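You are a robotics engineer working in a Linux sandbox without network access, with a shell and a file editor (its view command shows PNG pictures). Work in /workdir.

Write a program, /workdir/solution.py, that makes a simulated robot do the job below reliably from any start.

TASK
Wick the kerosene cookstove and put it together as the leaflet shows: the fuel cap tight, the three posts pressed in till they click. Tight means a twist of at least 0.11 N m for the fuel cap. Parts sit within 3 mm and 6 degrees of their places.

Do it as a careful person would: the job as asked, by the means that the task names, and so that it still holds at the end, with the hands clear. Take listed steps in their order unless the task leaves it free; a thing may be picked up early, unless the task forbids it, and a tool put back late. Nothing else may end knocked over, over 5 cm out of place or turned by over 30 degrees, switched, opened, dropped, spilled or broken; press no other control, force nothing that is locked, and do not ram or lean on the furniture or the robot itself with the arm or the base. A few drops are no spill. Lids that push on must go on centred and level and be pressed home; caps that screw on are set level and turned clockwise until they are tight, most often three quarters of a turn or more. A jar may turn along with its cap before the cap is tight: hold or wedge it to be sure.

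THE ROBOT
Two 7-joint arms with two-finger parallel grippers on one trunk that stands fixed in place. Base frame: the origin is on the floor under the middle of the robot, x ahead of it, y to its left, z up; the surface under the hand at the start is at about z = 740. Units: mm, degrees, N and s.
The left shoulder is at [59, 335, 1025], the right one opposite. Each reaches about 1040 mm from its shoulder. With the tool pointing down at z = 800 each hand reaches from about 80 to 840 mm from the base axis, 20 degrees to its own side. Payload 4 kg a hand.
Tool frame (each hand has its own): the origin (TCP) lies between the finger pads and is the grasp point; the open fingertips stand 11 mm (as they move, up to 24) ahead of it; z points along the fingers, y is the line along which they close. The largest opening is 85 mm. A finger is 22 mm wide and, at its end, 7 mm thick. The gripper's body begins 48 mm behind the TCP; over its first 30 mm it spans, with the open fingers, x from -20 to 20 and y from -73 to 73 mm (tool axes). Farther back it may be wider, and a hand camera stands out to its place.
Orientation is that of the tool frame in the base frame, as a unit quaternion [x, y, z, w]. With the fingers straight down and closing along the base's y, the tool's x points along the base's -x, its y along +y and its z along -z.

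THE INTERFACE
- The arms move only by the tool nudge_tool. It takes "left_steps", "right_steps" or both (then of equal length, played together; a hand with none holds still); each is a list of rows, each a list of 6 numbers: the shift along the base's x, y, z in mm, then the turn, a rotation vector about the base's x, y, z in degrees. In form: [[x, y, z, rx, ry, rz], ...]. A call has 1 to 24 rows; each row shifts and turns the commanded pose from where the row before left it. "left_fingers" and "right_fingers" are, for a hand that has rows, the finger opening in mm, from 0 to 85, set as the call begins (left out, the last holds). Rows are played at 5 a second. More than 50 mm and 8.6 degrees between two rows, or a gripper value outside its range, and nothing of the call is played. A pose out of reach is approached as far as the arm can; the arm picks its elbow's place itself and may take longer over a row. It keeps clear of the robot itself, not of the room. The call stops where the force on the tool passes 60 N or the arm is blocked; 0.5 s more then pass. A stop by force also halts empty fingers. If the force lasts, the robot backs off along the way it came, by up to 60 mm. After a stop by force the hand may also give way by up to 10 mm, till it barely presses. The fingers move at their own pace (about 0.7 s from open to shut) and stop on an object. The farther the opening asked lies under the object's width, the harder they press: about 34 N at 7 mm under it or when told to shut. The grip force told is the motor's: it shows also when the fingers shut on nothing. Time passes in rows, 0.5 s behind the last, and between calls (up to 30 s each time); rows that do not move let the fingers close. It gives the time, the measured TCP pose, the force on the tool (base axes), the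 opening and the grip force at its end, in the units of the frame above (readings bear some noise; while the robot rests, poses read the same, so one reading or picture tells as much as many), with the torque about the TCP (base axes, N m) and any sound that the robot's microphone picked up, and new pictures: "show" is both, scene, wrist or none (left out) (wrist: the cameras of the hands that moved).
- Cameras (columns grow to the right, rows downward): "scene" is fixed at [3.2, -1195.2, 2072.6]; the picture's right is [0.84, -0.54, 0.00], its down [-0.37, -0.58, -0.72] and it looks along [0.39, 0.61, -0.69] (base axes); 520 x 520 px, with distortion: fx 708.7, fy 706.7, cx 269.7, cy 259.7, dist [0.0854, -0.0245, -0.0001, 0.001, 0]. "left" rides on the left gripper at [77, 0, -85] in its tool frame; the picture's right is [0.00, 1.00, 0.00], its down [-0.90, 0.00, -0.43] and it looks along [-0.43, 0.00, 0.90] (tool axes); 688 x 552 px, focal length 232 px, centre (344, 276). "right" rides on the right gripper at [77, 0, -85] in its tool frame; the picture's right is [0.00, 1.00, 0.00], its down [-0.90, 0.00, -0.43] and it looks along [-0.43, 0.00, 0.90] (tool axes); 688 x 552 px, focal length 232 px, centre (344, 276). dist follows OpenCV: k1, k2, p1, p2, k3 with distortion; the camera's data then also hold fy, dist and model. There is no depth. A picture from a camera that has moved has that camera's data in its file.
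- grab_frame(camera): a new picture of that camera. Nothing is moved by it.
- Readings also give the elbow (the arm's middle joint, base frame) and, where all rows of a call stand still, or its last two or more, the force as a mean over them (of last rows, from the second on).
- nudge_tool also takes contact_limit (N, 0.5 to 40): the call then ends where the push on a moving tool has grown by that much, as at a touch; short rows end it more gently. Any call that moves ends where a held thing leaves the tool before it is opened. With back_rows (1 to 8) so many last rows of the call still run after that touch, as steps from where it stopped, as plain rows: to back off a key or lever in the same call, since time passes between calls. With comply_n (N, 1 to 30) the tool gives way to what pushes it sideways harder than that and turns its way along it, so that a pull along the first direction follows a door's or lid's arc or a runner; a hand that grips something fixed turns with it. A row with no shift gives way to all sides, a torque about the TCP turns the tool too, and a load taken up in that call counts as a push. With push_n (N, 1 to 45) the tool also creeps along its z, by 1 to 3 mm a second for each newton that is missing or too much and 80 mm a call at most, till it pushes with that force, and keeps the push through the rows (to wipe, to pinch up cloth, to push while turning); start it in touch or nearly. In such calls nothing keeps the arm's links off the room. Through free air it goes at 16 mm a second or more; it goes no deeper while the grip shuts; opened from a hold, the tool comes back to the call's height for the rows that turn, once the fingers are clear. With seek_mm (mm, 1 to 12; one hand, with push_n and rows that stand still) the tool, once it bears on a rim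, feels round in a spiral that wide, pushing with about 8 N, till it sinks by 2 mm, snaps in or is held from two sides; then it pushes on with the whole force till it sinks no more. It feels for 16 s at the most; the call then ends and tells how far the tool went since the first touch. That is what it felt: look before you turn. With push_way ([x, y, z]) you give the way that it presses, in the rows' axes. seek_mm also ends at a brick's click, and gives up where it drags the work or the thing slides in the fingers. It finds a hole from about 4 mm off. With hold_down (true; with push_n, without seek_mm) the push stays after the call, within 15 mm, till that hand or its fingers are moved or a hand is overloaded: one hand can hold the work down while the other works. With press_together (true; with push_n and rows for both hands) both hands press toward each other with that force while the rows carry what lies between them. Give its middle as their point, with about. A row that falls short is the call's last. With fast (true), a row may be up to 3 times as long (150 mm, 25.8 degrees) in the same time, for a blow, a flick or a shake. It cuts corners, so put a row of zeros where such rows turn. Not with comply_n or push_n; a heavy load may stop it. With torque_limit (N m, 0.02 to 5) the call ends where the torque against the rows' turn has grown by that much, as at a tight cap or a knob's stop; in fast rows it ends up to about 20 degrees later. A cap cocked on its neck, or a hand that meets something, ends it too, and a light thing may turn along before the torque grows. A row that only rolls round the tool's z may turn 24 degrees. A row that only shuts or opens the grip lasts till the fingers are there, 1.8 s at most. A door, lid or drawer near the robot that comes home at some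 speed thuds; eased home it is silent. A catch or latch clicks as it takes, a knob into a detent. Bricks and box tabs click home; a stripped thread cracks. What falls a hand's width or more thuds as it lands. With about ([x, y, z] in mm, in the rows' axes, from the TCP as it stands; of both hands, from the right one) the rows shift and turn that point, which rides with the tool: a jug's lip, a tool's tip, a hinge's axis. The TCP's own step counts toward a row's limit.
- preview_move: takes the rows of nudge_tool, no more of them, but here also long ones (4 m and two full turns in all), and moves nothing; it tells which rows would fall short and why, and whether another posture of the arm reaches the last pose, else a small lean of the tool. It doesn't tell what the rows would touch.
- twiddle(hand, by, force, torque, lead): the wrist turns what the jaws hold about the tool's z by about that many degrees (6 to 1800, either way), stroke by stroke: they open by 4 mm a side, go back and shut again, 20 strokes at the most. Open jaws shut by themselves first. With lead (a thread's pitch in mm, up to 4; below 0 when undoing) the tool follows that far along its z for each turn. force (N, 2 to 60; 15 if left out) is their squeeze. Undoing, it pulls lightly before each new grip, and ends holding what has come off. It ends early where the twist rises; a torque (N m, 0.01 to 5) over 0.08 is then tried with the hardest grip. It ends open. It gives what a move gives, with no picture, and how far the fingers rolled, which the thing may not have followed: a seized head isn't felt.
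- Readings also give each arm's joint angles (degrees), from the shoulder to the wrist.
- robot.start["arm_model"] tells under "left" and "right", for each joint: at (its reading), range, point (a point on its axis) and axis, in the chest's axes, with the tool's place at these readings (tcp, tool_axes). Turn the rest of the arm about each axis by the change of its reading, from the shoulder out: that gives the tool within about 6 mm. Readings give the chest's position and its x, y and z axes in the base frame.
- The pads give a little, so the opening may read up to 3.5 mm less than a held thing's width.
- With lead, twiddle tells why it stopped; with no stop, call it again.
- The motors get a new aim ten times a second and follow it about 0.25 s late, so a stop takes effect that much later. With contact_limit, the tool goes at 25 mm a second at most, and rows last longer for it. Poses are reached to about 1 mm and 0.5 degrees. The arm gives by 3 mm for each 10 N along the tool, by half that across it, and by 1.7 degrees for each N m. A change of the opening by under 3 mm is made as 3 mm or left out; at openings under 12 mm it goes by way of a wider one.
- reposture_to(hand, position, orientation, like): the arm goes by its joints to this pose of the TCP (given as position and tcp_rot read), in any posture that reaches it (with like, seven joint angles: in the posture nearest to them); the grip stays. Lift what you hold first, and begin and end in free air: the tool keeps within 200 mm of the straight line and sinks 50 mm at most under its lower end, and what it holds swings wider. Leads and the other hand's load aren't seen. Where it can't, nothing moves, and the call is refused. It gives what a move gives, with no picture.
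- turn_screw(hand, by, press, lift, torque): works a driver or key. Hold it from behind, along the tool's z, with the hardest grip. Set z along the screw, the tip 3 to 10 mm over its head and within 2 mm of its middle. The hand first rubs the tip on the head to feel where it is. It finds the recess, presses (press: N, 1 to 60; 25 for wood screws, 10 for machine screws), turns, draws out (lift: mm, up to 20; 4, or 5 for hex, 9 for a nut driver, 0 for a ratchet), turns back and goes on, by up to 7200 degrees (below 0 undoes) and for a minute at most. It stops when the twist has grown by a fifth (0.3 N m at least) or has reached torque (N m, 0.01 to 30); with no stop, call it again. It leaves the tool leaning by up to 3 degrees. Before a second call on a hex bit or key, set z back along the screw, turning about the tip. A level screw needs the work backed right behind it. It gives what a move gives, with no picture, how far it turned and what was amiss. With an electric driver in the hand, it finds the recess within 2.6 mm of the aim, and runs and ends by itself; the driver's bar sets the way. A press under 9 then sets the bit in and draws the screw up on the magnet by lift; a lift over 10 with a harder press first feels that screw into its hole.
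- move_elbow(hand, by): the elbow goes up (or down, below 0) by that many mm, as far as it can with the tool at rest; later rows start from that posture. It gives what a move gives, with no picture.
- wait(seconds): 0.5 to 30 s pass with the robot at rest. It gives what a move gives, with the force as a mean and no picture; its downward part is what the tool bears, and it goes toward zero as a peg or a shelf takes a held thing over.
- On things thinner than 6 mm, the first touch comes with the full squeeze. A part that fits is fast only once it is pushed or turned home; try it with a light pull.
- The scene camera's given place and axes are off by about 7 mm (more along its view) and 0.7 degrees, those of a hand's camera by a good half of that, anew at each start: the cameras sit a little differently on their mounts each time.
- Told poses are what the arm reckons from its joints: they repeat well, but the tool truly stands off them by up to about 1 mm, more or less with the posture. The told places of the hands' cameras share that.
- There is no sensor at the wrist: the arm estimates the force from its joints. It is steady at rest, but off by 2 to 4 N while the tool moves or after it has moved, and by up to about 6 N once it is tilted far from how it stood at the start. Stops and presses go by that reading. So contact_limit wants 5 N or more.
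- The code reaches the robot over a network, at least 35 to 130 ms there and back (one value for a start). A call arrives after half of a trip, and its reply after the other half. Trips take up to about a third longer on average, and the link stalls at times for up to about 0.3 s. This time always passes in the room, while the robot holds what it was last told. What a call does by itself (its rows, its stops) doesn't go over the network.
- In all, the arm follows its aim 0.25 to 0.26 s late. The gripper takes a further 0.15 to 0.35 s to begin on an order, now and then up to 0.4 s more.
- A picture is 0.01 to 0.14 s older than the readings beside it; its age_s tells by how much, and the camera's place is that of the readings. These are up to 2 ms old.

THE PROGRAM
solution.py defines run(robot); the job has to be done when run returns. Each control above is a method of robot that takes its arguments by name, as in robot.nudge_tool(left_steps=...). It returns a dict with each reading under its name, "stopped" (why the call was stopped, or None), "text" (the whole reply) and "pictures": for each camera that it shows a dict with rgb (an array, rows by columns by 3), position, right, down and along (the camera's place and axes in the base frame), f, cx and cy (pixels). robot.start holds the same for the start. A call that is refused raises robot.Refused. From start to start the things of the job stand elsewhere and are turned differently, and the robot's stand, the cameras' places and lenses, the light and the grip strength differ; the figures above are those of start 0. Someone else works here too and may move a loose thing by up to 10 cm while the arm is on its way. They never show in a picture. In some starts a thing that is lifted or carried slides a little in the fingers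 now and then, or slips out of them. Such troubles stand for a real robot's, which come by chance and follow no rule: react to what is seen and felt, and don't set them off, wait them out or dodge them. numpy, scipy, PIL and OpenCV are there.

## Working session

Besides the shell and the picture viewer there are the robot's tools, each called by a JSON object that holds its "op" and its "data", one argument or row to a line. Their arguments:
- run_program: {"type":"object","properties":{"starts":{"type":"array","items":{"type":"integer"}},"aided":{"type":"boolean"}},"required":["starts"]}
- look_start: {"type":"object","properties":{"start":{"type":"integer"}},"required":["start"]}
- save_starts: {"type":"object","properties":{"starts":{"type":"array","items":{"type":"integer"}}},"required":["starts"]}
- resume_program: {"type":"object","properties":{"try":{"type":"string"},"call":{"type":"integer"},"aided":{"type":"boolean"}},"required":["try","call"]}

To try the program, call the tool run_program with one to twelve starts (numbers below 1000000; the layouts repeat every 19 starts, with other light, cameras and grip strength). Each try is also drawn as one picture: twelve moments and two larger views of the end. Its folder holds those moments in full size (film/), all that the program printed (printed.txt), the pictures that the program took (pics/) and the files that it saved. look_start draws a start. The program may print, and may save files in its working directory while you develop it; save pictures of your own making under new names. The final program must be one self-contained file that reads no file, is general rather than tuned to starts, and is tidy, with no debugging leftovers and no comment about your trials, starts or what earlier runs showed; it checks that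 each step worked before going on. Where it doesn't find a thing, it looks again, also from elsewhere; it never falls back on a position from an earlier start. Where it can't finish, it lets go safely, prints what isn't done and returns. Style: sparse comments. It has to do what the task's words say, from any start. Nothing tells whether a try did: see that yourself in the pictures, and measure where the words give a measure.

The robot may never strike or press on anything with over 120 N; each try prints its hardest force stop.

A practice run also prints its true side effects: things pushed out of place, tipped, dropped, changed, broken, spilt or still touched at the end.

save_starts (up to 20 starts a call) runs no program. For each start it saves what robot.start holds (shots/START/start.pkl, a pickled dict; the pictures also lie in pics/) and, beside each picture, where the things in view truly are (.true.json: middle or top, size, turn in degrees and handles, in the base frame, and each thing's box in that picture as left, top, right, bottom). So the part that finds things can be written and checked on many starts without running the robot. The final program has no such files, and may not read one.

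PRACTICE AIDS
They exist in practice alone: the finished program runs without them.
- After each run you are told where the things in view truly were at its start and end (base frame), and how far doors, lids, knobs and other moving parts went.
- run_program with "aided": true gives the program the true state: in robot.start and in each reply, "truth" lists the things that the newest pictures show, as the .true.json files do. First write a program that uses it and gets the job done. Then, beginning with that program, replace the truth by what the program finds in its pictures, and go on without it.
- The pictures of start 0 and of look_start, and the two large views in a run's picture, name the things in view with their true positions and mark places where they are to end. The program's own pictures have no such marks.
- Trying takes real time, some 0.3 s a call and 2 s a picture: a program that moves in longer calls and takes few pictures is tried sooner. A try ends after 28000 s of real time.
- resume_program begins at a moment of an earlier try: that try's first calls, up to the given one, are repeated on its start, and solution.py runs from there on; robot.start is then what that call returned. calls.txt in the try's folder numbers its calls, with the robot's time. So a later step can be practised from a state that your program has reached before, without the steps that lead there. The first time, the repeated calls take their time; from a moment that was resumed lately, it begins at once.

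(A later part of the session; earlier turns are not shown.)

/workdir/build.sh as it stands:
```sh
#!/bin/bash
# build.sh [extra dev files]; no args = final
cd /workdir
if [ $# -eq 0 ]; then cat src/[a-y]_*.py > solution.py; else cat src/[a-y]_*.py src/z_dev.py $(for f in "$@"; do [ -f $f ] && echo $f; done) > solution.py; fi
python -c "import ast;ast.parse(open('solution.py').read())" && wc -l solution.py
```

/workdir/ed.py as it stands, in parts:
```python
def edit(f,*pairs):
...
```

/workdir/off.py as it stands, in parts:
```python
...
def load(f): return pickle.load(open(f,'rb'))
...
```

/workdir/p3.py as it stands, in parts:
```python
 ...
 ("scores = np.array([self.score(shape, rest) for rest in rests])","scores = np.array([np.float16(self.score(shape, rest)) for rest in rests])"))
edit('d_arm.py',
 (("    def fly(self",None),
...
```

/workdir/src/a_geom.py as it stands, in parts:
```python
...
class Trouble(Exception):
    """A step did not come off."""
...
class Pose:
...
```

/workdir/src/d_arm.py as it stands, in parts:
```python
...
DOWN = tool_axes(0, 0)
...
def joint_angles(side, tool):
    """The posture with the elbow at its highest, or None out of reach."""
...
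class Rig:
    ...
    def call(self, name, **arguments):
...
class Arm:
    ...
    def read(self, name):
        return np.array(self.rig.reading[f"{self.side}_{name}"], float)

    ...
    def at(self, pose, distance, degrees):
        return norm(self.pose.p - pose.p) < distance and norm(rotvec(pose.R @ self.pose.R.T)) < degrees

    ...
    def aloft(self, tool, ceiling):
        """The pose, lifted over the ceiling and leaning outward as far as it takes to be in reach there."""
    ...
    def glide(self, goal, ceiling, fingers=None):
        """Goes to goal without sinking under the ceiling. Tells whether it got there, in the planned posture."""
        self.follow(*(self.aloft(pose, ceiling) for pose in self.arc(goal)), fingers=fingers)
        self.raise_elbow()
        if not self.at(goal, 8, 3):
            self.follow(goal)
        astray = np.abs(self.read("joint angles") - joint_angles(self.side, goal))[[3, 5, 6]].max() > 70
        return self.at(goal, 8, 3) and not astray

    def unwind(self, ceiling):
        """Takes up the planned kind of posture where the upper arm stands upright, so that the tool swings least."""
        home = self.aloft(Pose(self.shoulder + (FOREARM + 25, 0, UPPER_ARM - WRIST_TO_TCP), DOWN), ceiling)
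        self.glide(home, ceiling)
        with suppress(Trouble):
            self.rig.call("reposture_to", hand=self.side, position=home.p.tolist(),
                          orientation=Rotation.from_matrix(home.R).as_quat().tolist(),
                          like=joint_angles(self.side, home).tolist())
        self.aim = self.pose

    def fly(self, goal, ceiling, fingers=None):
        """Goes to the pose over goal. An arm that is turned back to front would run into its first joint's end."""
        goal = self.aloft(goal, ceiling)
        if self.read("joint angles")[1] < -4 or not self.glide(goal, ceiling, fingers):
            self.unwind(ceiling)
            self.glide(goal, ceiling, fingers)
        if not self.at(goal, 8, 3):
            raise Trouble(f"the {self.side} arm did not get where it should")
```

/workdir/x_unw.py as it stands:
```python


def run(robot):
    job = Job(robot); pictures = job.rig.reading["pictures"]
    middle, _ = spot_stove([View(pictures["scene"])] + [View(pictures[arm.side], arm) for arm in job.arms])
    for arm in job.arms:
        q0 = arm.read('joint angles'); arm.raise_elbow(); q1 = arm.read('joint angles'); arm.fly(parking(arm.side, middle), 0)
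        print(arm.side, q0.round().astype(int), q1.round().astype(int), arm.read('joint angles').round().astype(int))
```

{"op": "run_program", "data": {
  "starts": [81,1,103,111,119,18,8],
  "aided": true
}}

```text
start 81: the program ran to its end; ended at 24 s after 7 calls; force stops 0; side effects: none; picture: runs/023_start81/film.png
truly, at the start (base frame, mm): cotton wick middle [595.0, 255.0, 781.0], turned -90.0 degrees; cotton wick middle [595.0, 303.0, 781.0], turned -90.0 degrees; cotton wick middle [595.0, 351.0, 781.0], turned -90.0 degrees; cotton wick middle [595.0, 399.0, 781.0], turned -90.0 degrees; cotton wick middle [547.0, 255.0, 781.0], turned -90.0 degrees; cotton wick middle [547.0, 303.0, 781.0], turned -90.0 degrees; cotton wick middle [547.0, 351.0, 781.0], turned -90.0 degrees; cotton wick middle [547.0, 399.0, 781.0], turned -90.0 degrees; narrow flame sleeve middle [461.0, -84.0, 767.0], turned -86.0 degrees; flame spreader middle [570.0, -319.0, 761.0], turned 137.0 degrees; wide flame sleeve middle [803.0, -283.0, 793.0], turned 159.0 degrees; burner casing middle [778.0, -105.0, 799.0], turned -90.0 degrees; pot ring middle [722.0, 361.0, 764.0], turned 89.0 degrees; fuel cap middle [683.0, -156.0, 761.0], turned 133.0 degrees; stove post middle [565.0, -70.0, 820.0], turned -90.0 degrees; stove post middle [565.0, -130.0, 820.0], turned -90.0 degrees
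truly, at the end (base frame, mm): cotton wick middle [595.0, 255.0, 781.0], turned -90.0 degrees; cotton wick middle [595.0, 303.0, 781.0], turned -90.0 degrees; cotton wick middle [595.0, 351.0, 781.0], turned -90.0 degrees; cotton wick middle [595.0, 399.0, 781.0], turned -90.0 degrees; cotton wick middle [547.0, 255.0, 781.0], turned -90.0 degrees; cotton wick middle [547.0, 303.0, 781.0], turned -90.0 degrees; cotton wick middle [547.0, 351.0, 781.0], turned -90.0 degrees; cotton wick middle [547.0, 399.0, 781.0], turned -90.0 degrees; narrow flame sleeve middle [461.0, -84.0, 767.0], turned -86.0 degrees; flame spreader middle [570.0, -319.0, 761.0], turned 137.0 degrees; wide flame sleeve middle [803.0, -283.0, 793.0], turned 159.0 degrees; burner casing middle [778.0, -105.0, 799.0], turned -90.0 degrees; pot ring middle [722.0, 361.0, 764.0], turned 89.0 degrees; fuel cap middle [683.0, -156.0, 761.0], turned 133.0 degrees; stove post middle [565.0, -70.0, 820.0], turned -90.0 degrees; stove post middle [565.0, -130.0, 820.0], turned -90.0 degrees
left [126 -32  92  94  32  85 143] [136 -17 122  94  15  77 164] [114 -12 134  88   4  72  20]
right [ 37  18  -7  88   2  75 135] [ 37  18  -7  88   2  75 135] [11  6 27 93 -6 71 17]

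start 1: the program ran to its end; ended at 23 s after 7 calls; force stops 0; side effects: none; picture: runs/023_start1/film.png
truly, at the start (base frame, mm): cotton wick middle [595.0, 205.0, 781.0], turned -90.0 degrees; cotton wick middle [595.0, 253.0, 781.0], turned -90.0 degrees; cotton wick middle [595.0, 301.0, 781.0], turned -90.0 degrees; cotton wick middle [595.0, 349.0, 781.0], turned -90.0 degrees; cotton wick middle [547.0, 205.0, 781.0], turned -90.0 degrees; cotton wick middle [547.0, 253.0, 781.0], turned -90.0 degrees; cotton wick middle [547.0, 301.0, 781.0], turned -90.0 degrees; cotton wick middle [547.0, 349.0, 781.0], turned -90.0 degrees; narrow flame sleeve middle [588.0, -332.0, 787.0], turned 91.0 degrees; flame spreader middle [669.0, -312.0, 764.0], turned -167.0 degrees; wide flame sleeve middle [797.0, -337.0, 793.0], turned 164.0 degrees; burner casing middle [778.0, -155.0, 799.0], turned -90.0 degrees; pot ring middle [735.0, 300.0, 764.0], turned -90.0 degrees; fuel cap middle [509.0, -264.0, 756.0], turned -62.0 degrees; stove post middle [565.0, -120.0, 820.0], turned -90.0 degrees; stove post middle [565.0, -180.0, 820.0], turned -90.0 degrees
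truly, at the end (base frame, mm): cotton wick middle [595.0, 205.0, 781.0], turned -90.0 degrees; cotton wick middle [595.0, 253.0, 781.0], turned -90.0 degrees; cotton wick middle [595.0, 301.0, 781.0], turned -90.0 degrees; cotton wick middle [595.0, 349.0, 781.0], turned -90.0 degrees; cotton wick middle [547.0, 205.0, 781.0], turned -90.0 degrees; cotton wick middle [547.0, 253.0, 781.0], turned -90.0 degrees; cotton wick middle [547.0, 301.0, 781.0], turned -90.0 degrees; cotton wick middle [547.0, 349.0, 781.0], turned -90.0 degrees; narrow flame sleeve middle [588.0, -332.0, 787.0], turned 91.0 degrees; flame spreader middle [669.0, -312.0, 764.0], turned -167.0 degrees; wide flame sleeve middle [797.0, -337.0, 793.0], turned 164.0 degrees; burner casing middle [778.0, -155.0, 799.0], turned -90.0 degrees; pot ring middle [735.0, 300.0, 764.0], turned -90.0 degrees; fuel cap middle [509.0, -264.0, 756.0], turned -62.0 degrees; stove post middle [565.0, -120.0, 820.0], turned -90.0 degrees; stove post middle [565.0, -180.0, 820.0], turned -90.0 degrees
left [122 -31  70  92  30  98 130] [104  -7  85  92   7  89 161] [-11   7   6  91  -5  71  19]
right [  4  22 -37  83  13  80 139] [  4  22 -37  83  13  80 139] [-20   8   2  89  -5  72  23]

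start 103: the program ran to its end; ended at 24 s after 7 calls; force stops 0; side effects: none; picture: runs/023_start103/film.png
truly, at the start (base frame, mm): cotton wick middle [595.0, 255.0, 781.0], turned -90.0 degrees; cotton wick middle [595.0, 303.0, 781.0], turned -90.0 degrees; cotton wick middle [595.0, 351.0, 781.0], turned -90.0 degrees; cotton wick middle [595.0, 399.0, 781.0], turned -90.0 degrees; cotton wick middle [547.0, 255.0, 781.0], turned -90.0 degrees; cotton wick middle [547.0, 303.0, 781.0], turned -90.0 degrees; cotton wick middle [547.0, 351.0, 781.0], turned -90.0 degrees; cotton wick middle [547.0, 399.0, 781.0], turned -90.0 degrees; narrow flame sleeve middle [499.0, 177.0, 782.0], turned 23.0 degrees; flame spreader middle [543.0, -286.0, 764.0], turned -42.0 degrees; wide flame sleeve middle [799.0, -268.0, 793.0], turned 149.0 degrees; burner casing middle [778.0, -105.0, 799.0], turned -90.0 degrees; pot ring middle [735.0, 350.0, 764.0], turned -90.0 degrees; fuel cap middle [633.0, -211.0, 761.0], turned -25.0 degrees; stove post middle [565.0, -70.0, 820.0], turned -90.0 degrees; stove post middle [565.0, -130.0, 820.0], turned -90.0 degrees
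truly, at the end (base frame, mm): cotton wick middle [595.0, 255.0, 781.0], turned -90.0 degrees; cotton wick middle [595.0, 303.0, 781.0], turned -90.0 degrees; cotton wick middle [595.0, 351.0, 781.0], turned -90.0 degrees; cotton wick middle [595.0, 399.0, 781.0], turned -90.0 degrees; cotton wick middle [547.0, 255.0, 781.0], turned -90.0 degrees; cotton wick middle [547.0, 303.0, 781.0], turned -90.0 degrees; cotton wick middle [547.0, 351.0, 781.0], turned -90.0 degrees; cotton wick middle [547.0, 399.0, 781.0], turned -90.0 degrees; narrow flame sleeve middle [499.0, 177.0, 782.0], turned 23.0 degrees; flame spreader middle [543.0, -286.0, 764.0], turned -42.0 degrees; wide flame sleeve middle [799.0, -268.0, 793.0], turned 149.0 degrees; burner casing middle [778.0, -105.0, 799.0], turned -90.0 degrees; pot ring middle [735.0, 350.0, 764.0], turned -90.0 degrees; fuel cap middle [633.0, -211.0, 761.0], turned -25.0 degrees; stove post middle [565.0, -70.0, 820.0], turned -90.0 degrees; stove post middle [565.0, -130.0, 820.0], turned -90.0 degrees
left [124 -49  64  91  45 109 128] [114 -15 102  91  15  86 167] [119 -11 141  88   2  72  22]
right [ 40  17  -5  81   2  82 136] [ 40  17  -5  81   2  82 136] [12  6 28 93 -6 71 17]

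start 111: the program ran to its end; ended at 24 s after 7 calls; force stops 0; side effects: none; picture: runs/023_start111/film.png
truly, at the start (base frame, mm): cotton wick middle [545.0, 155.0, 781.0], turned -90.0 degrees; cotton wick middle [545.0, 203.0, 781.0], turned -90.0 degrees; cotton wick middle [545.0, 251.0, 781.0], turned -90.0 degrees; cotton wick middle [545.0, 299.0, 781.0], turned -90.0 degrees; cotton wick middle [497.0, 155.0, 781.0], turned -90.0 degrees; cotton wick middle [497.0, 203.0, 781.0], turned -90.0 degrees; cotton wick middle [497.0, 251.0, 781.0], turned -90.0 degrees; cotton wick middle [497.0, 299.0, 781.0], turned -90.0 degrees; narrow flame sleeve middle [506.0, -375.0, 787.0], turned 89.0 degrees; flame spreader middle [643.0, -320.0, 764.0], turned 96.0 degrees; wide flame sleeve middle [764.0, -337.0, 793.0], turned -18.0 degrees; burner casing middle [728.0, -205.0, 799.0], turned -90.0 degrees; pot ring middle [685.0, 250.0, 764.0], turned -90.0 degrees; fuel cap middle [608.0, -422.0, 755.0], turned 175.0 degrees; stove post middle [515.0, -170.0, 820.0], turned -90.0 degrees; stove post middle [515.0, -230.0, 820.0], turned -90.0 degrees
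truly, at the end (base frame, mm): cotton wick middle [545.0, 155.0, 781.0], turned -90.0 degrees; cotton wick middle [545.0, 203.0, 781.0], turned -90.0 degrees; cotton wick middle [545.0, 251.0, 781.0], turned -90.0 degrees; cotton wick middle [545.0, 299.0, 781.0], turned -90.0 degrees; cotton wick middle [497.0, 155.0, 781.0], turned -90.0 degrees; cotton wick middle [497.0, 203.0, 781.0], turned -90.0 degrees; cotton wick middle [497.0, 251.0, 781.0], turned -90.0 degrees; cotton wick middle [497.0, 299.0, 781.0], turned -90.0 degrees; narrow flame sleeve middle [506.0, -375.0, 787.0], turned 89.0 degrees; flame spreader middle [643.0, -320.0, 764.0], turned 96.0 degrees; wide flame sleeve middle [764.0, -337.0, 793.0], turned -18.0 degrees; burner casing middle [728.0, -205.0, 799.0], turned -90.0 degrees; pot ring middle [685.0, 250.0, 764.0], turned -90.0 degrees; fuel cap middle [608.0, -422.0, 755.0], turned 175.0 degrees; stove post middle [515.0, -170.0, 820.0], turned -90.0 degrees; stove post middle [515.0, -230.0, 820.0], turned -90.0 degrees
left [130 -30  92  84  31  94 145] [152 -13 142  83   8  86 170] [124  -6 132  93   3  71   8]
right [ 10  24 -31  82  12  78 138] [ 10  24 -31  82  12  78 138] [-20  10   9  86  -8  73  31]

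start 119: the program ran to its end; ended at 24 s after 7 calls; force stops 0; side effects: none; picture: runs/023_start119/film.png
truly, at the start (base frame, mm): cotton wick middle [595.0, 255.0, 781.0], turned -90.0 degrees; cotton wick middle [595.0, 303.0, 781.0], turned -90.0 degrees; cotton wick middle [595.0, 351.0, 781.0], turned -90.0 degrees; cotton wick middle [595.0, 399.0, 781.0], turned -90.0 degrees; cotton wick middle [547.0, 255.0, 781.0], turned -90.0 degrees; cotton wick middle [547.0, 303.0, 781.0], turned -90.0 degrees; cotton wick middle [547.0, 351.0, 781.0], turned -90.0 degrees; cotton wick middle [547.0, 399.0, 781.0], turned -90.0 degrees; narrow flame sleeve middle [461.0, -84.0, 767.0], turned -86.0 degrees; flame spreader middle [570.0, -319.0, 761.0], turned 137.0 degrees; wide flame sleeve middle [803.0, -283.0, 793.0], turned 159.0 degrees; burner casing middle [778.0, -105.0, 799.0], turned -90.0 degrees; pot ring middle [722.0, 361.0, 764.0], turned 89.0 degrees; fuel cap middle [683.0, -156.0, 761.0], turned 133.0 degrees; stove post middle [565.0, -70.0, 820.0], turned -90.0 degrees; stove post middle [565.0, -130.0, 820.0], turned -90.0 degrees
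truly, at the end (base frame, mm): cotton wick middle [595.0, 255.0, 781.0], turned -90.0 degrees; cotton wick middle [595.0, 303.0, 781.0], turned -90.0 degrees; cotton wick middle [595.0, 351.0, 781.0], turned -90.0 degrees; cotton wick middle [595.0, 399.0, 781.0], turned -90.0 degrees; cotton wick middle [547.0, 255.0, 781.0], turned -90.0 degrees; cotton wick middle [547.0, 303.0, 781.0], turned -90.0 degrees; cotton wick middle [547.0, 351.0, 781.0], turned -90.0 degrees; cotton wick middle [547.0, 399.0, 781.0], turned -90.0 degrees; narrow flame sleeve middle [461.0, -84.0, 767.0], turned -86.0 degrees; flame spreader middle [570.0, -319.0, 761.0], turned 137.0 degrees; wide flame sleeve middle [803.0, -283.0, 793.0], turned 159.0 degrees; burner casing middle [778.0, -105.0, 799.0], turned -90.0 degrees; pot ring middle [722.0, 361.0, 764.0], turned 89.0 degrees; fuel cap middle [683.0, -156.0, 761.0], turned 133.0 degrees; stove post middle [565.0, -70.0, 820.0], turned -90.0 degrees; stove post middle [565.0, -130.0, 820.0], turned -90.0 degrees
left [124 -43  76  94  41  96 133] [128 -14 118  94  13  79 168] [117 -11 137  89   4  72  20]
right [  7  20 -32  79  11  84 142] [  7  20 -32  79  11  84 142] [-12   6   3  92  -4  71  15]

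start 18: the program ran to its end; ended at 13 s after 4 calls; force stops 0; side effects: none; picture: runs/023_start18/film.png
truly, at the start (base frame, mm): cotton wick middle [645.0, 255.0, 781.0], turned -90.0 degrees; cotton wick middle [645.0, 303.0, 781.0], turned -90.0 degrees; cotton wick middle [645.0, 351.0, 781.0], turned -90.0 degrees; cotton wick middle [645.0, 399.0, 781.0], turned -90.0 degrees; cotton wick middle [597.0, 255.0, 781.0], turned -90.0 degrees; cotton wick middle [597.0, 303.0, 781.0], turned -90.0 degrees; cotton wick middle [597.0, 351.0, 781.0], turned -90.0 degrees; cotton wick middle [597.0, 399.0, 781.0], turned -90.0 degrees; narrow flame sleeve middle [683.0, -105.0, 787.0], turned 89.0 degrees; flame spreader middle [695.0, -195.0, 764.0], turned -109.0 degrees; wide flame sleeve middle [897.0, -315.0, 788.0], turned 1.0 degrees; burner casing middle [828.0, -105.0, 799.0], turned -90.0 degrees; pot ring middle [785.0, 350.0, 764.0], turned -90.0 degrees; fuel cap middle [878.0, -207.0, 761.0], turned -172.0 degrees; stove post middle [615.0, -70.0, 820.0], turned -90.0 degrees; stove post middle [615.0, -130.0, 820.0], turned -90.0 degrees
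truly, at the end (base frame, mm): cotton wick middle [645.0, 255.0, 781.0], turned -90.0 degrees; cotton wick middle [645.0, 303.0, 781.0], turned -90.0 degrees; cotton wick middle [645.0, 351.0, 781.0], turned -90.0 degrees; cotton wick middle [645.0, 399.0, 781.0], turned -90.0 degrees; cotton wick middle [597.0, 255.0, 781.0], turned -90.0 degrees; cotton wick middle [597.0, 303.0, 781.0], turned -90.0 degrees; cotton wick middle [597.0, 351.0, 781.0], turned -90.0 degrees; cotton wick middle [597.0, 399.0, 781.0], turned -90.0 degrees; narrow flame sleeve middle [683.0, -105.0, 787.0], turned 89.0 degrees; flame spreader middle [695.0, -195.0, 764.0], turned -109.0 degrees; wide flame sleeve middle [897.0, -315.0, 788.0], turned 1.0 degrees; burner casing middle [828.0, -105.0, 799.0], turned -90.0 degrees; pot ring middle [785.0, 350.0, 764.0], turned -90.0 degrees; fuel cap middle [878.0, -207.0, 761.0], turned -172.0 degrees; stove post middle [615.0, -70.0, 820.0], turned -90.0 degrees; stove post middle [615.0, -130.0, 820.0], turned -90.0 degrees
left [-41  17 -55  93  14  78 164] [-41  17 -55  93  14  78 164] [-40  10 -18  87  -1  72  22]
right [  -6   25   38   74  -15   86 -137] [  -6   25   38   74  -15   86 -137] [-8  6  6 92 -4 71 14]

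start 8: the program ran to its end; ended at 15 s after 5 calls; force stops 0; side effects: none; picture: runs/023_start8/film.png
truly, at the start (base frame, mm): cotton wick middle [595.0, 255.0, 781.0], turned -90.0 degrees; cotton wick middle [595.0, 303.0, 781.0], turned -90.0 degrees; cotton wick middle [595.0, 351.0, 781.0], turned -90.0 degrees; cotton wick middle [595.0, 399.0, 781.0], turned -90.0 degrees; cotton wick middle [547.0, 255.0, 781.0], turned -90.0 degrees; cotton wick middle [547.0, 303.0, 781.0], turned -90.0 degrees; cotton wick middle [547.0, 351.0, 781.0], turned -90.0 degrees; cotton wick middle [547.0, 399.0, 781.0], turned -90.0 degrees; narrow flame sleeve middle [499.0, 177.0, 782.0], turned 23.0 degrees; flame spreader middle [543.0, -286.0, 764.0], turned -42.0 degrees; wide flame sleeve middle [799.0, -268.0, 793.0], turned 149.0 degrees; burner casing middle [778.0, -105.0, 799.0], turned -90.0 degrees; pot ring middle [735.0, 350.0, 764.0], turned -90.0 degrees; fuel cap middle [633.0, -211.0, 761.0], turned -25.0 degrees; stove post middle [565.0, -70.0, 820.0], turned -90.0 degrees; stove post middle [565.0, -130.0, 820.0], turned -90.0 degrees
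truly, at the end (base frame, mm): cotton wick middle [595.0, 255.0, 781.0], turned -90.0 degrees; cotton wick middle [595.0, 303.0, 781.0], turned -90.0 degrees; cotton wick middle [595.0, 351.0, 781.0], turned -90.0 degrees; cotton wick middle [595.0, 399.0, 781.0], turned -90.0 degrees; cotton wick middle [547.0, 255.0, 781.0], turned -90.0 degrees; cotton wick middle [547.0, 303.0, 781.0], turned -90.0 degrees; cotton wick middle [547.0, 351.0, 781.0], turned -90.0 degrees; cotton wick middle [547.0, 399.0, 781.0], turned -90.0 degrees; narrow flame sleeve middle [499.0, 177.0, 782.0], turned 23.0 degrees; flame spreader middle [543.0, -286.0, 764.0], turned -42.0 degrees; wide flame sleeve middle [799.0, -268.0, 793.0], turned 149.0 degrees; burner casing middle [778.0, -105.0, 799.0], turned -90.0 degrees; pot ring middle [735.0, 350.0, 764.0], turned -90.0 degrees; fuel cap middle [633.0, -211.0, 761.0], turned -25.0 degrees; stove post middle [565.0, -70.0, 820.0], turned -90.0 degrees; stove post middle [565.0, -130.0, 820.0], turned -90.0 degrees
left [  39   24   66   79  -22   91 -156] [  27   19   43   78  -13   88 -165] [ -9  10  21  88 -10  73  31]
right [ 21  23 -17  74   7  84 142] [ 21  23 -17  74   7  84 142] [ 2  5 16 92 -5 71 15]
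```

```bash
cd /workdir && for s in 81 1 103; do echo == $s; cut -c1-420 runs/023_start$s/calls.txt; cat runs/023_start$s/printed.txt | tail -5; done; python - <<'E'
import pickle
s=pickle.load(open('shots/103/start.pkl','rb'))
import json
for j in s['arm_model']['left'].items(): print(j)
E
```

```text
== 81
1 1.9 s move_elbow
2 7.3 s nudge_tool
3 8.2 s nudge_tool
4 15.3 s reposture_to
5 17.7 s nudge_tool
6 23.1 s nudge_tool
7 24.1 s nudge_tool
left [126 -32  92  94  32  85 143] [136 -17 122  94  15  77 164] [114 -12 134  88   4  72  20]
right [ 37  18  -7  88   2  75 135] [ 37  18  -7  88   2  75 135] [11  6 27 93 -6 71 17]
== 1
1 2.0 s move_elbow
2 7.4 s nudge_tool
3 8.3 s nudge_tool
4 14.2 s reposture_to
5 16.3 s nudge_tool
6 21.7 s nudge_tool
7 22.6 s nudge_tool
left [122 -31  70  92  30  98 130] [104  -7  85  92   7  89 161] [-11   7   6  91  -5  71  19]
right [  4  22 -37  83  13  80 139] [  4  22 -37  83  13  80 139] [-20   8   2  89  -5  72  23]
== 103
1 2.4 s move_elbow
2 7.8 s nudge_tool
3 8.9 s nudge_tool
4 15.3 s reposture_to
5 17.6 s nudge_tool
6 22.9 s nudge_tool
7 23.9 s nudge_tool
left [124 -49  64  91  45 109 128] [114 -15 102  91  15  86 167] [119 -11 141  88   2  72  22]
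right [ 40  17  -5  81   2  82 136] [ 40  17  -5  81   2  82 136] [12  6 28 93 -6 71 17]
('at', [123.86, -48.6, 64.09, 90.72, 45.37, 108.61, 127.74])
('range', [[-175.0, 175.0], [-126.0, 126.0], [-175.0, 175.0], [2.0, 145.0], [-175.0, 175.0], [-117.0, 117.0], [-175.0, 175.0]])
('point', [[60.0, 330.0, -128.4], [64.5, 327.0, 0.0], [157.7, 454.5, 139.1], [241.2, 583.9, 282.5], [357.8, 426.3, 353.4], [419.2, 346.8, 387.3], [419.0, 346.6, 219.8]])
('axis', [[0.0, 0.0, -1.0], [0.8304, -0.5572, 0.0], [0.418, 0.6229, 0.6613], [0.6943, 0.2504, -0.6747], [0.5806, -0.7489, 0.3195], [0.7904, 0.6126, -0.0005], [-0.0002, -0.0006, -1.0]])
('slides', [False, False, False, False, False, False, False])
('tcp', [419.0, 346.5, 77.8])
('tool_axes', [[-1.0, -0.0007, 0.0002], [-0.0007, 1.0, -0.0006], [-0.0002, -0.0006, -1.0]])
```

```bash
cd /workdir && cat src/z_dev.py; ls runs/023_start81 runs/021_start81; tail -20 runs/021_start81/printed.txt | cut -c1-400; cat runs/021_start81/calls.txt | tail -8
```

```text
import pickle, time
from PIL import Image
_JOB = []; _init = Job.__init__
def _devinit(self, robot): _init(self, robot); _JOB[:] = [self]
Job.__init__ = _devinit
_N = [0]; _RIG = []
_view, _call = Arm.view, Rig.call
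def _devview(self):
    v = _view(self); _N[0] += 1; v.n = _N[0]
    pic = self.rig.reading['pictures'][self.side]
    d = {k: x for k, x in pic.items() if k != 'rgb'}
    d.update(side=self.side, p=v.tool.p, R=v.tool.R, opening=v.opening, mount=(self.mount.p, self.mount.R), truth=self.rig.reading.get('truth'), call=self.rig.__dict__.get('n', 0))
    ld = self.load; job = _JOB[0] if _JOB else None
    d['load'] = ld and (ld.shape.name, ld.pose.p, ld.pose.R, ld.grasp.width)
    if job and job.bench: d['things'] = [(t.shape.name, t.pose.p, t.pose.R, t.fitted) for t in job.bench.things]; d['stove'] = (job.stoves[self].p, job.stoves[self].R)
    pickle.dump(d, open(f'v{_N[0]:03d}.pkl', 'wb')); Image.fromarray(v.rgb).save(f'v{_N[0]:03d}.png', compress_level=1)
    log('view', _N[0], self.side)
    return v
def log(*a):
    with open('log.txt', 'a') as f: print(*a, file=f)
def _devcall(self, name, **a):
    _RIG[:] = [self]; t = time.time(); r = _call(self, name, **a); self.n = self.__dict__.get('n', 0) + 1
    h = a.get('hand') or ('left' if 'left_steps' in a else 'right')
    if name not in ('grab_frame',):
        extra = [l[:150] for l in r['text'].split('\n') if not l.startswith(('left_', 'right_', 'chest', 'time', 'left joints', 'right joints'))]
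        opts = {k: v for k, v in a.items() if not k.endswith('steps') and k not in ('hand', 'position', 'orientation', 'like')}
        log(self.n, name[:5], h[0], len(a.get(h + '_steps', [])), opts or '', 't', r.get('time'), f'({time.time() - t:.1f})', r.get(h + '_position'), 'F', r.get(h + '_ft_force'), 'T', r.get(h + '_ft_torque'), 'o', r.get(h + '_opening'), 'q', [int(x) for x in r.get(h + '_joint angles', [])], extra or '')
    return r
Arm.view, Rig.call = _devview, _devcall
def fmt(P): return f'{P.p.round(1)} ax{P.axis.round(3)} yaw{bearing(P.R[:, 0]):.1f}'
def dev(*a, quiet=False): log('#-' if quiet else '##', *a)
NAMES = {WICK: 'cotton wick'}
def versus(shape, pose):
    """estimate minus truth"""
    c = pose(shape.middle); L = [t for t in _RIG[0].reading.get('truth') or [] if t['name'] == NAMES.get(shape, shape.name)]
    if not L: return '-'
    t = min(L, key=lambda t: norm(c - t['centre']))
    return f"err{(c - t['centre']).round(1)} tilt {pose.tilt:.1f}/{t['tilt']}"
runs/021_start81:
calls.txt
film
film.png
log.txt
pics
printed.txt
solution.py
v001.pkl
v001.png
v002.pkl
v002.png
v003.pkl
v003.png
v004.pkl
v004.png
v005.pkl
v005.png
v006.pkl
v006.png
v007.pkl
v007.png
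v008.pkl
v008.png
v009.pkl
v009.png
v010.pkl
v010.png
v011.pkl
v011.png
v012.pkl
v012.png
v013.pkl
v013.png
v014.pkl
v014.png
v015.pkl
v015.png
v016.pkl
v016.png
v017.pkl
v017.png
v018.pkl
v018.png
v019.pkl
v019.png
v020.pkl
v020.png
v021.pkl
v021.png
v022.pkl
v022.png
v023.pkl
v023.png
v024.pkl
v024.png
v025.pkl
v025.png
v026.pkl
v026.png
v027.pkl
v027.png
v028.pkl
v028.png
v029.pkl
v029.png
v030.pkl
v030.png
v031.pkl
v031.png
v032.pkl
v032.png
v033.pkl
v033.png
v034.pkl
v034.png
v035.pkl
v035.png
v036.pkl
v036.png
v037.pkl
v037.png
v038.pkl
v038.png

runs/023_start81:
calls.txt
film
film.png
log.txt
pics
printed.txt
solution.py
the fingers missed the fuel cap; trying again
a call was refused (it found no way there; nothing moved); trying again
a call was refused (it found no way there; nothing moved); trying again
a call was refused (it found no way there; nothing moved); trying again
a call was refused (it found no way there; nothing moved); trying again
a call was refused (it found no way there; nothing moved); trying again
a call was refused (it found no way there; nothing moved); trying again
a call was refused (it found no way there; nothing moved); trying again
a call was refused (it found no way there; nothing moved); trying again
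a call was refused (it found no way there; nothing moved); trying again
a call was refused (it found no way there; nothing moved); trying again
a call was refused (it found no way there; nothing moved); trying again
a call was refused (it found no way there; nothing moved); trying again
Stopped: the wick is not in its place. Not done: wick, wick, wick, wick, wick, narrow flame sleeve, flame spreader, wide flame sleeve, burner casing, stove post, stove post, stove post, pot ring.
The hands are not parked: a call was refused (it found no way there; nothing moved).
290 502.9 s nudge_tool
291 505.3 s nudge_tool
292 506.3 s nudge_tool
293 508.7 s nudge_tool
294 509.6 s nudge_tool
295 511.7 s nudge_tool
296 513.0 s move_elbow
297 514.0 s nudge_tool
```

```bash
cd /workdir && for s in 81 1 103 111 119; do echo == $s; grep -v '^#-' runs/023_start$s/log.txt | cut -c1-330 | head -5; done; echo; grep -v '^#' runs/021_start81/log.txt | grep ' l ' | cut -c1-250 | sed -E 's/F \[.*\] o/o/' | head -60
```

```text
== 81
1 move_ l 0 {'by': 300} t 1.9 (1.3) [448.2, 307.1, 1051.7] F [-0.7, 0.6, 0.1] T [-0.04, 0.06, 0.03] o 85.2 q [136, -16, 122, 94, 14, 77, 163] ['left hand out of reach, approached as far as the arm can: row 1']
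2 nudge l 24  t 7.3 (3.3) [403.0, 328.3, 1131.2] F [0.2, 0.4, -2.7] T [0.05, 0.16, -0.3] o 85.2 q [138, -3, 138, 88, 2, 89, 13] 
3 nudge l 2  t 8.2 (0.9) [399.3, 330.3, 1137.6] F [-1.3, -0.2, 0.0] T [0.09, -0.09, -0.07] o 85.2 q [137, -3, 138, 87, 2, 90, 1] 
4 repos l 0  t 15.3 (4.3) [399.7, 330.1, 1136.8] F [-0.5, 0.6, -1.5] T [0.02, 0.06, 0.1] o 85.2 q [128, -3, 128, 87, 2, 90, 0] 
5 nudge l 5  t 17.7 (1.9) [470.2, 493.8, 1099.2] F [-0.8, 0.7, 0.9] T [-0.1, -0.09, -0.19] o 85.2 q [114, -11, 133, 88, 4, 72, 19] 
== 1
1 move_ l 0 {'by': 300} t 2.0 (1.3) [376.8, 264.0, 1126.3] F [0.9, 0.7, 0.5] T [-0.17, 0.17, 0.13] o 85.2 q [103, -7, 84, 92, 7, 88, 160] ['left hand out of reach, approached as far as the arm can: row 1']
2 nudge l 24  t 7.4 (3.4) [398.4, 323.6, 1136.2] F [2.3, -1.2, -0.9] T [-0.04, 0.36, 0.06] o 85.2 q [115, -5, 111, 88, 4, 90, 10] 
3 nudge l 2  t 8.3 (0.9) [400.7, 329.2, 1136.4] F [1.6, -0.9, -0.2] T [0.0, 0.29, 0.04] o 85.2 q [116, -5, 112, 87, 4, 90, -3] 
4 repos l 0  t 14.2 (4.0) [399.0, 330.2, 1136.6] F [0.8, 0.6, 2.0] T [-0.22, 0.21, 0.07] o 85.2 q [0, 3, 0, 86, 0, 90, 0] 
5 nudge l 4  t 16.3 (1.7) [470.7, 433.6, 1100.3] F [-0.3, 1.1, 0.9] T [-0.43, 0.03, 0.02] o 85.2 q [-11, 6, 6, 90, -4, 71, 19] 
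== 103
1 move_ l 0 {'by': 300} t 2.4 (1.5) [419.1, 346.5, 1103.2] F [0.6, -1.1, 0.0] T [0.13, 0.06, 0.05] o 85.1 q [113, -15, 101, 90, 15, 86, 167] ['left hand out of reach, approached as far as the arm can: row 1']
2 nudge l 24  t 7.8 (3.5) [399.9, 331.6, 1133.7] F [-0.6, -0.3, -0.3] T [0.04, -0.2, 0.14] o 85.1 q [127, -3, 127, 88, 3, 89, 13] 
3 nudge l 2  t 8.9 (1.0) [398.7, 331.1, 1137.0] F [1.4, -0.6, -0.7] T [0.08, -0.05, 0.14] o 85.1 q [127, -3, 127, 87, 2, 90, 0] 
4 repos l 0  t 15.3 (4.0) [399.5, 330.1, 1135.8] F [0.6, -1.3, 1.5] T [0.28, 0.14, 0.09] o 85.1 q [132, -3, 132, 87, 2, 89, 0] 
5 nudge l 5  t 17.6 (1.8) [469.6, 494.6, 1100.0] F [-1.2, -1.1, -0.6] T [0.17, -0.22, 0.12] o 85.1 q [119, -11, 140, 88, 2, 72, 22] 
== 111
1 move_ l 0 {'by': 300} t 2.6 (1.6) [455.0, 297.0, 1108.1] F [0.2, 0.4, -1.0] T [0.02, 0.05, -0.07] o 85.2 q [151, -12, 141, 83, 8, 86, 170] ['left hand out of reach, approached as far as the arm can: row 1']
2 nudge l 24  t 7.9 (3.3) [404.8, 328.1, 1134.9] F [-0.5, -0.2, -2.0] T [0.16, -0.05, 0.03] o 85.2 q [139, -4, 139, 87, 2, 89, 14] 
3 nudge l 2  t 8.9 (1.0) [401.1, 330.8, 1136.8] F [-1.7, -1.6, -2.6] T [0.33, -0.27, 0.02] o 85.2 q [138, -3, 139, 87, 2, 90, 1] 
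4 repos l 0  t 15.9 (4.6) [399.4, 330.3, 1136.7] F [-0.4, -1.9, -0.4] T [0.23, -0.12, 0.03] o 85.2 q [131, -3, 131, 87, 2, 90, 0] 
5 nudge l 3  t 17.1 (1.2) [469.5, 389.8, 1100.1] F [-2.4, 1.0, -1.4] T [-0.24, -0.43, -0.04] o 85.2 q [124, -6, 132, 93, 3, 70, 7] 
== 119
1 move_ l 0 {'by': 300} t 2.3 (1.5) [434.1, 327.3, 1066.4] F [-0.3, 0.6, 1.6] T [-0.16, 0.06, 0.03] o 85.2 q [128, -14, 117, 94, 13, 79, 167] ['left hand out of reach, approached as far as the arm can: row 1']
2 nudge l 24  t 7.7 (3.4) [403.2, 329.8, 1131.7] F [-0.3, 1.1, 2.3] T [-0.37, -0.07, -0.12] o 85.2 q [138, -3, 138, 87, 2, 89, 14] 
3 nudge l 2  t 8.7 (0.9) [400.8, 329.6, 1136.1] F [0.2, 0.5, 0.9] T [-0.08, 0.11, -0.04] o 85.2 q [137, -3, 138, 87, 2, 89, 1] 
4 repos l 0  t 15.8 (4.4) [398.8, 329.8, 1136.7] F [-0.6, -1.0, 0.1] T [0.13, 0.0, 0.11] o 85.2 q [130, -3, 130, 87, 2, 90, 0] 
5 nudge l 5  t 17.4 (1.3) [469.5, 485.2, 1100.3] F [-2.1, 1.0, -0.5] T [-0.24, -0.3, 0.17] o 85.2 q [117, -11, 136, 88, 3, 72, 19] 

1 move_ l 0 {'by': 300} t 1.9 (1.1) [448.2, 307.1, 1051.7] o 85.2 q [136, -16, 122, 94, 14, 77, 163] ['left hand out of reach, approached as far as the arm can: row 1']
4 nudge l 23  t 13.6 (3.0) [579.7, 130.1, 1052.0] o 85.2 q [163, -22, 130, 91, 25, 50, -18] 
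6 nudge l 1  t 14.8 (0.7) [584.1, 124.1, 1050.5] o 85.2 q [163, -24, 129, 90, 27, 50, -19] 
7 move_ l 0 {'by': 300} t 16.0 (0.7) [583.9, 123.6, 1050.8] o 85.2 q [170, -21, 139, 90, 20, 49, -13] ['left hand out of reach, approached as far as the arm can: row 1']
9 nudge l 12  t 19.1 (1.7) [584.2, 124.1, 1051.8] o 85.2 q [155, -30, 111, 90, 41, 57, 49] 
10 move_ l 0 {'by': 300} t 20.8 (1.1) [584.0, 123.6, 1051.4] o 85.2 q [167, -22, 134, 90, 23, 50, 63] ['left hand out of reach, approached as far as the arm can: row 1']
12 nudge l 4  t 22.4 (0.9) [627.9, 105.3, 946.8] o 85.2 q [170, -36, 133, 92, 43, 41, 48] 
13 move_ l 0 {'by': 300} t 23.5 (0.6) [628.4, 105.4, 946.9] o 85.2 q [173, -35, 139, 92, 37, 39, 52] ['left hand out of reach, approached as far as the arm can: row 1']
15 nudge l 23  t 28.9 (3.1) [628.4, 105.1, 947.7] o 85.2 q [171, -36, 134, 92, 42, 41, -111] 
16 move_ l 0 {'by': 300} t 30.0 (0.9) [628.4, 105.0, 947.5] o 85.2 q [173, -35, 139, 91, 38, 39, -107] ['left hand out of reach, approached as far as the arm can: row 1']
18 nudge l 12  t 33.1 (1.8) [628.5, 106.6, 946.5] o 85.2 q [164, -43, 119, 92, 56, 48, -40] 
19 move_ l 0 {'by': 300} t 34.7 (0.9) [628.5, 106.3, 946.6] o 85.2 q [173, -35, 139, 91, 37, 39, -27] ['left hand out of reach, approached as far as the arm can: row 1']
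21 nudge l 3  t 37.3 (1.4) [627.8, 106.2, 1047.3] o 85.2 q [167, -32, 125, 81, 36, 56, -24] 
22 nudge l 5 {'left_fingers': 85.0} t 38.9 (0.9) [644.5, 290.7, 1050.2] o 85.2 q [151, -29, 130, 81, 31, 58, -24] 
23 move_ l 0 {'by': 300} t 40.6 (1.0) [644.3, 290.3, 1050.3] o 85.2 q [167, -24, 158, 81, 13, 54, -11] ['left hand out of reach, approached as far as the arm can: row 1']
25 nudge l 6 {'left_fingers': 85.0} t 42.6 (1.1) [644.6, 489.8, 1050.6] o 85.2 q [135, -30, 140, 76, 16, 58, 6] 
27 nudge l 5 {'left_fingers': 85.0} t 44.3 (1.0) [474.3, 489.1, 1050.1] o 85.2 q [116, -12, 137, 97, 4, 61, 20] 
29 nudge l 6 {'left_fingers': 85.0} t 46.2 (1.0) [474.5, 289.6, 1050.1] o 85.2 q [136, -8, 126, 102, 10, 60, -13] 
31 nudge l 6  t 48.3 (1.1) [469.3, 490.3, 1099.8] o 85.2 q [116, -10, 137, 88, 3, 71, 20] 
91 nudge l 12 {'left_fingers': 42.0} t 153.7 (2.1) [585.8, 90.6, 923.5] o 42.4 q [175, -55, 116, 68, 48, 82, -53] 
92 move_ l 0 {'by': 300} t 154.9 (0.9) [585.4, 91.0, 923.0] o 42.4 q [175, -55, 116, 69, 47, 82, -52] ['left hand out of reach, approached as far as the arm can: row 1']
93 nudge l 2  t 156.0 (0.8) [584.3, 90.4, 886.4] o 42.4 q [175, -57, 117, 72, 49, 78, -54] 
94 nudge l 8 {'contact_limit': 7.0} t 158.4 (1.6) [585.0, 90.4, 855.8] o 42.4 q [175, -59, 118, 74, 51, 75, -56] 
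95 nudge l 1 {'left_fingers': 37.0} t 160.1 (1.2) [585.1, 90.2, 856.0] o 37.2 q [175, -59, 118, 74, 51, 75, -56] 
96 nudge l 6  t 162.1 (1.4) [584.9, 89.9, 855.7] o 37.2 q [175, -58, 120, 74, 49, 73, -95] 
97 nudge l 1 {'left_fingers': 0.0} t 163.5 (2.6) [585.0, 89.9, 855.5] o 30.8 q [175, -58, 120, 74, 49, 73, -94] 
98 nudge l 6 {'torque_limit': 0.42} t 166.5 (9.4) [584.9, 89.9, 855.0] o 30.8 q [171, -72, 94, 75, 72, 90, -25] 
99 nudge l 1 {'left_fingers': 37.0} t 168.3 (5.2) [584.7, 90.1, 855.0] o 36.8 q [171, -72, 94, 75, 72, 90, -25] 
100 nudge l 11  t 171.3 (2.1) [585.1, 90.7, 855.8] o 36.8 q [172, -67, 103, 75, 64, 83, -102] 
101 nudge l 1 {'left_fingers': 0.0} t 173.0 (3.3) [585.1, 90.4, 855.9] o 30.0 q [172, -67, 103, 75, 64, 83, -102] 
102 nudge l 6 {'torque_limit': 0.42} t 175.2 (7.7) [584.9, 89.9, 855.4] o 30.0 q [171, -73, 92, 74, 73, 91, -25] 
103 nudge l 1 {'left_fingers': 37.0} t 176.5 (3.3) [584.6, 90.0, 854.4] o 37.2 q [171, -73, 92, 74, 73, 91, -26] 
104 nudge l 11  t 179.5 (1.9) [584.6, 90.3, 856.4] o 37.2 q [171, -68, 101, 74, 66, 85, -103] 
105 nudge l 1 {'left_fingers': 0.0} t 180.8 (2.5) [584.9, 90.2, 855.9] o 30.0 q [171, -68, 101, 74, 66, 85, -103] 
106 nudge l 6 {'torque_limit': 0.42} t 183.5 (9.7) [585.0, 89.8, 855.8] o 29.6 q [171, -74, 91, 74, 74, 92, -26] 
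107 nudge l 1 {'left_fingers': 37.0} t 185.2 (3.0) [584.7, 90.3, 854.7] o 36.8 q [171, -74, 91, 74, 74, 93, -26] 
108 nudge l 11  t 188.2 (2.1) [585.1, 90.3, 855.3] o 36.8 q [171, -69, 100, 74, 67, 86, -103] 
109 nudge l 1  t 189.1 (0.8) [585.2, 90.4, 855.5] o 36.8 q [171, -69, 99, 74, 67, 86, -103] 
110 nudge l 1 {'left_fingers': 0.0} t 190.5 (2.5) [585.1, 90.4, 855.5] o 30.8 q [171, -69, 99, 74, 67, 86, -103] 
111 nudge l 6 {'torque_limit': 0.42} t 192.7 (7.3) [585.0, 90.0, 855.0] o 30.8 q [171, -75, 89, 74, 75, 93, -26] 
112 nudge l 1 {'left_fingers': 37.0} t 194.6 (3.4) [584.3, 90.5, 855.0] o 37.6 q [171, -75, 89, 75, 75, 93, -26] 
113 nudge l 11  t 197.6 (2.0) [584.4, 90.3, 856.0] o 37.6 q [171, -70, 98, 74, 68, 87, -104] 
114 nudge l 1 {'left_fingers': 0.0} t 198.9 (2.8) [584.7, 90.3, 856.2] o 30.8 q [171, -70, 98, 74, 68, 87, -104] 
115 nudge l 6 {'torque_limit': 0.42} t 201.3 (7.6) [584.7, 90.0, 855.7] o 30.8 q [171, -76, 88, 74, 76, 94, -26] 
116 nudge l 1 {'left_fingers': 37.0} t 203.1 (3.1) [584.8, 90.2, 854.5] o 36.8 q [171, -76, 88, 74, 76, 94, -27] 
117 nudge l 11  t 206.0 (2.0) [584.7, 90.5, 855.8] o 36.8 q [171, -71, 95, 74, 70, 89, -105] 
118 nudge l 1 {'left_fingers': 0.0} t 207.4 (2.7) [584.9, 90.3, 855.9] o 30.4 q [171, -71, 95, 74, 70, 89, -105] 
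119 nudge l 6 {'torque_limit': 0.42} t 210.0 (8.3) [584.9, 90.0, 855.4] o 30.4 q [171, -76, 87, 74, 77, 95, -27] 
120 nudge l 1 {'left_fingers': 37.0} t 211.3 (2.9) [584.8, 89.9, 854.5] o 37.6 q [171, -76, 87, 74, 77, 95, -27] 
121 nudge l 11  t 214.3 (2.3) [584.4, 90.3, 855.4] o 37.6 q [171, -72, 94, 74, 72, 90, -105] 
122 nudge l 1  t 215.4 (1.0) [584.5, 90.3, 855.6] o 37.6 q [171, -72, 94, 74, 72, 90, -105] 
123 nudge l 1 {'left_fingers': 0.0} t 216.7 (3.0) [584.5, 90.1, 855.6] o 29.6 q [171, -72, 94, 74, 72, 90, -105] 
124 nudge l 6 {'torque_limit': 0.42} t 218.8 (8.3) [584.6, 90.2, 855.0] o 29.6 q [171, -77, 86, 74, 78, 96, -27] 
125 nudge l 1 {'left_fingers': 37.0} t 220.2 (3.0) [584.5, 90.2, 855.0] o 36.8 q [171, -77, 86, 74, 78, 96, -27] 
126 nudge l 11  t 223.1 (2.0) [584.8, 90.4, 856.5] o 36.8 q [171, -73, 92, 74, 73, 92, -106] 
127 nudge l 1 {'left_fingers': 0.0} t 224.7 (3.0) [584.9, 90.4, 855.6] o 30.4 q [171, -73, 92, 74, 73, 92, -105] 
128 nudge l 6 {'torque_limit': 0.42} t 226.8 (7.1) [585.1, 90.0, 855.0] o 30.4 q [171, -78, 84, 74, 80, 97, -27] 
129 nudge l 1 {'left_fingers': 37.0} t 228.2 (3.1) [585.1, 90.0, 855.1] o 37.2 q [171, -78, 84, 74, 80, 97, -27] 
130 nudge l 11  t 231.2 (2.1) [584.7, 90.2, 855.8] o 37.2 q [171, -75, 90, 74, 75, 93, -106] 
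131 nudge l 1 {'left_fingers': 0.0} t 232.7 (2.7) [584.7, 90.1, 855.9] o 30.8 q [171, -75, 90, 74, 75, 93, -106] 
```

```bash
cd /workdir && python - <<'E'
from ed import edit
edit('d_arm.py',(('    def unwind(self, ceiling):','        if not self.at(goal, 8, 3):\n            raise Trouble(f"the {self.side} arm'),'''    def unwind(self, ceiling):
        """Draws the hand in till the upper arm leans back: raising the elbow there turns the first joint forward."""
        home = self.aloft(Pose(self.shoulder + (210, 0, 100), DOWN), ceiling)
        if not self.glide(home, ceiling):
            with suppress(Trouble):
                self.rig.call("reposture_to", hand=self.side, position=home.p.tolist(),
                              orientation=Rotation.from_matrix(home.R).as_quat().tolist(),
                              like=joint_angles(self.side, home).tolist())
            self.aim = self.pose

    def fly(self, goal, ceiling, fingers=None):
        """Goes to the pose over goal. An arm that is turned back to front would run into its first joint's end."""
        goal, q = self.aloft(goal, ceiling), self.read("joint angles")
        if (q[1] < 0 and abs(q[0]) > 70) or not self.glide(goal, ceiling, fingers):
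            self.unwind(ceiling)
            self.glide(goal, ceiling, fingers)
'''))
E
cat ed.py; tail -25 src/d_arm.py
```

```text
def edit(f,*pairs):
    f='/workdir/src/'+f; s=open(f).read()
    for a,b in pairs:
        if isinstance(a,tuple):
            i=s.index(a[0]); j=s.index(a[1],i) if a[1] else len(s); s=s[:i]+b+s[j:]
        else:
            assert a in s,(f,a); s=s.replace(a,b)
    open(f,'w').write(s)
        self.follow(*(self.aloft(pose, ceiling) for pose in self.arc(goal)), fingers=fingers)
        self.raise_elbow()
        if not self.at(goal, 8, 3):
            self.follow(goal)
        astray = np.abs(self.read("joint angles") - joint_angles(self.side, goal))[[3, 5, 6]].max() > 70
        return self.at(goal, 8, 3) and not astray

    def unwind(self, ceiling):
        """Draws the hand in till the upper arm leans back: raising the elbow there turns the first joint forward."""
        home = self.aloft(Pose(self.shoulder + (210, 0, 100), DOWN), ceiling)
        if not self.glide(home, ceiling):
            with suppress(Trouble):
                self.rig.call("reposture_to", hand=self.side, position=home.p.tolist(),
                              orientation=Rotation.from_matrix(home.R).as_quat().tolist(),
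                              like=joint_angles(self.side, home).tolist())
            self.aim = self.pose

    def fly(self, goal, ceiling, fingers=None):
        """Goes to the pose over goal. An arm that is turned back to front would run into its first joint's end."""
        goal, q = self.aloft(goal, ceiling), self.read("joint angles")
        if (q[1] < 0 and abs(q[0]) > 70) or not self.glide(goal, ceiling, fingers):
            self.unwind(ceiling)
            self.glide(goal, ceiling, fingers)
        if not self.at(goal, 8, 3):
            raise Trouble(f"the {self.side} arm did not get where it should")
```

```bash
cd /workdir && ./build.sh x_unw.py
```

```text
1671 solution.py
```

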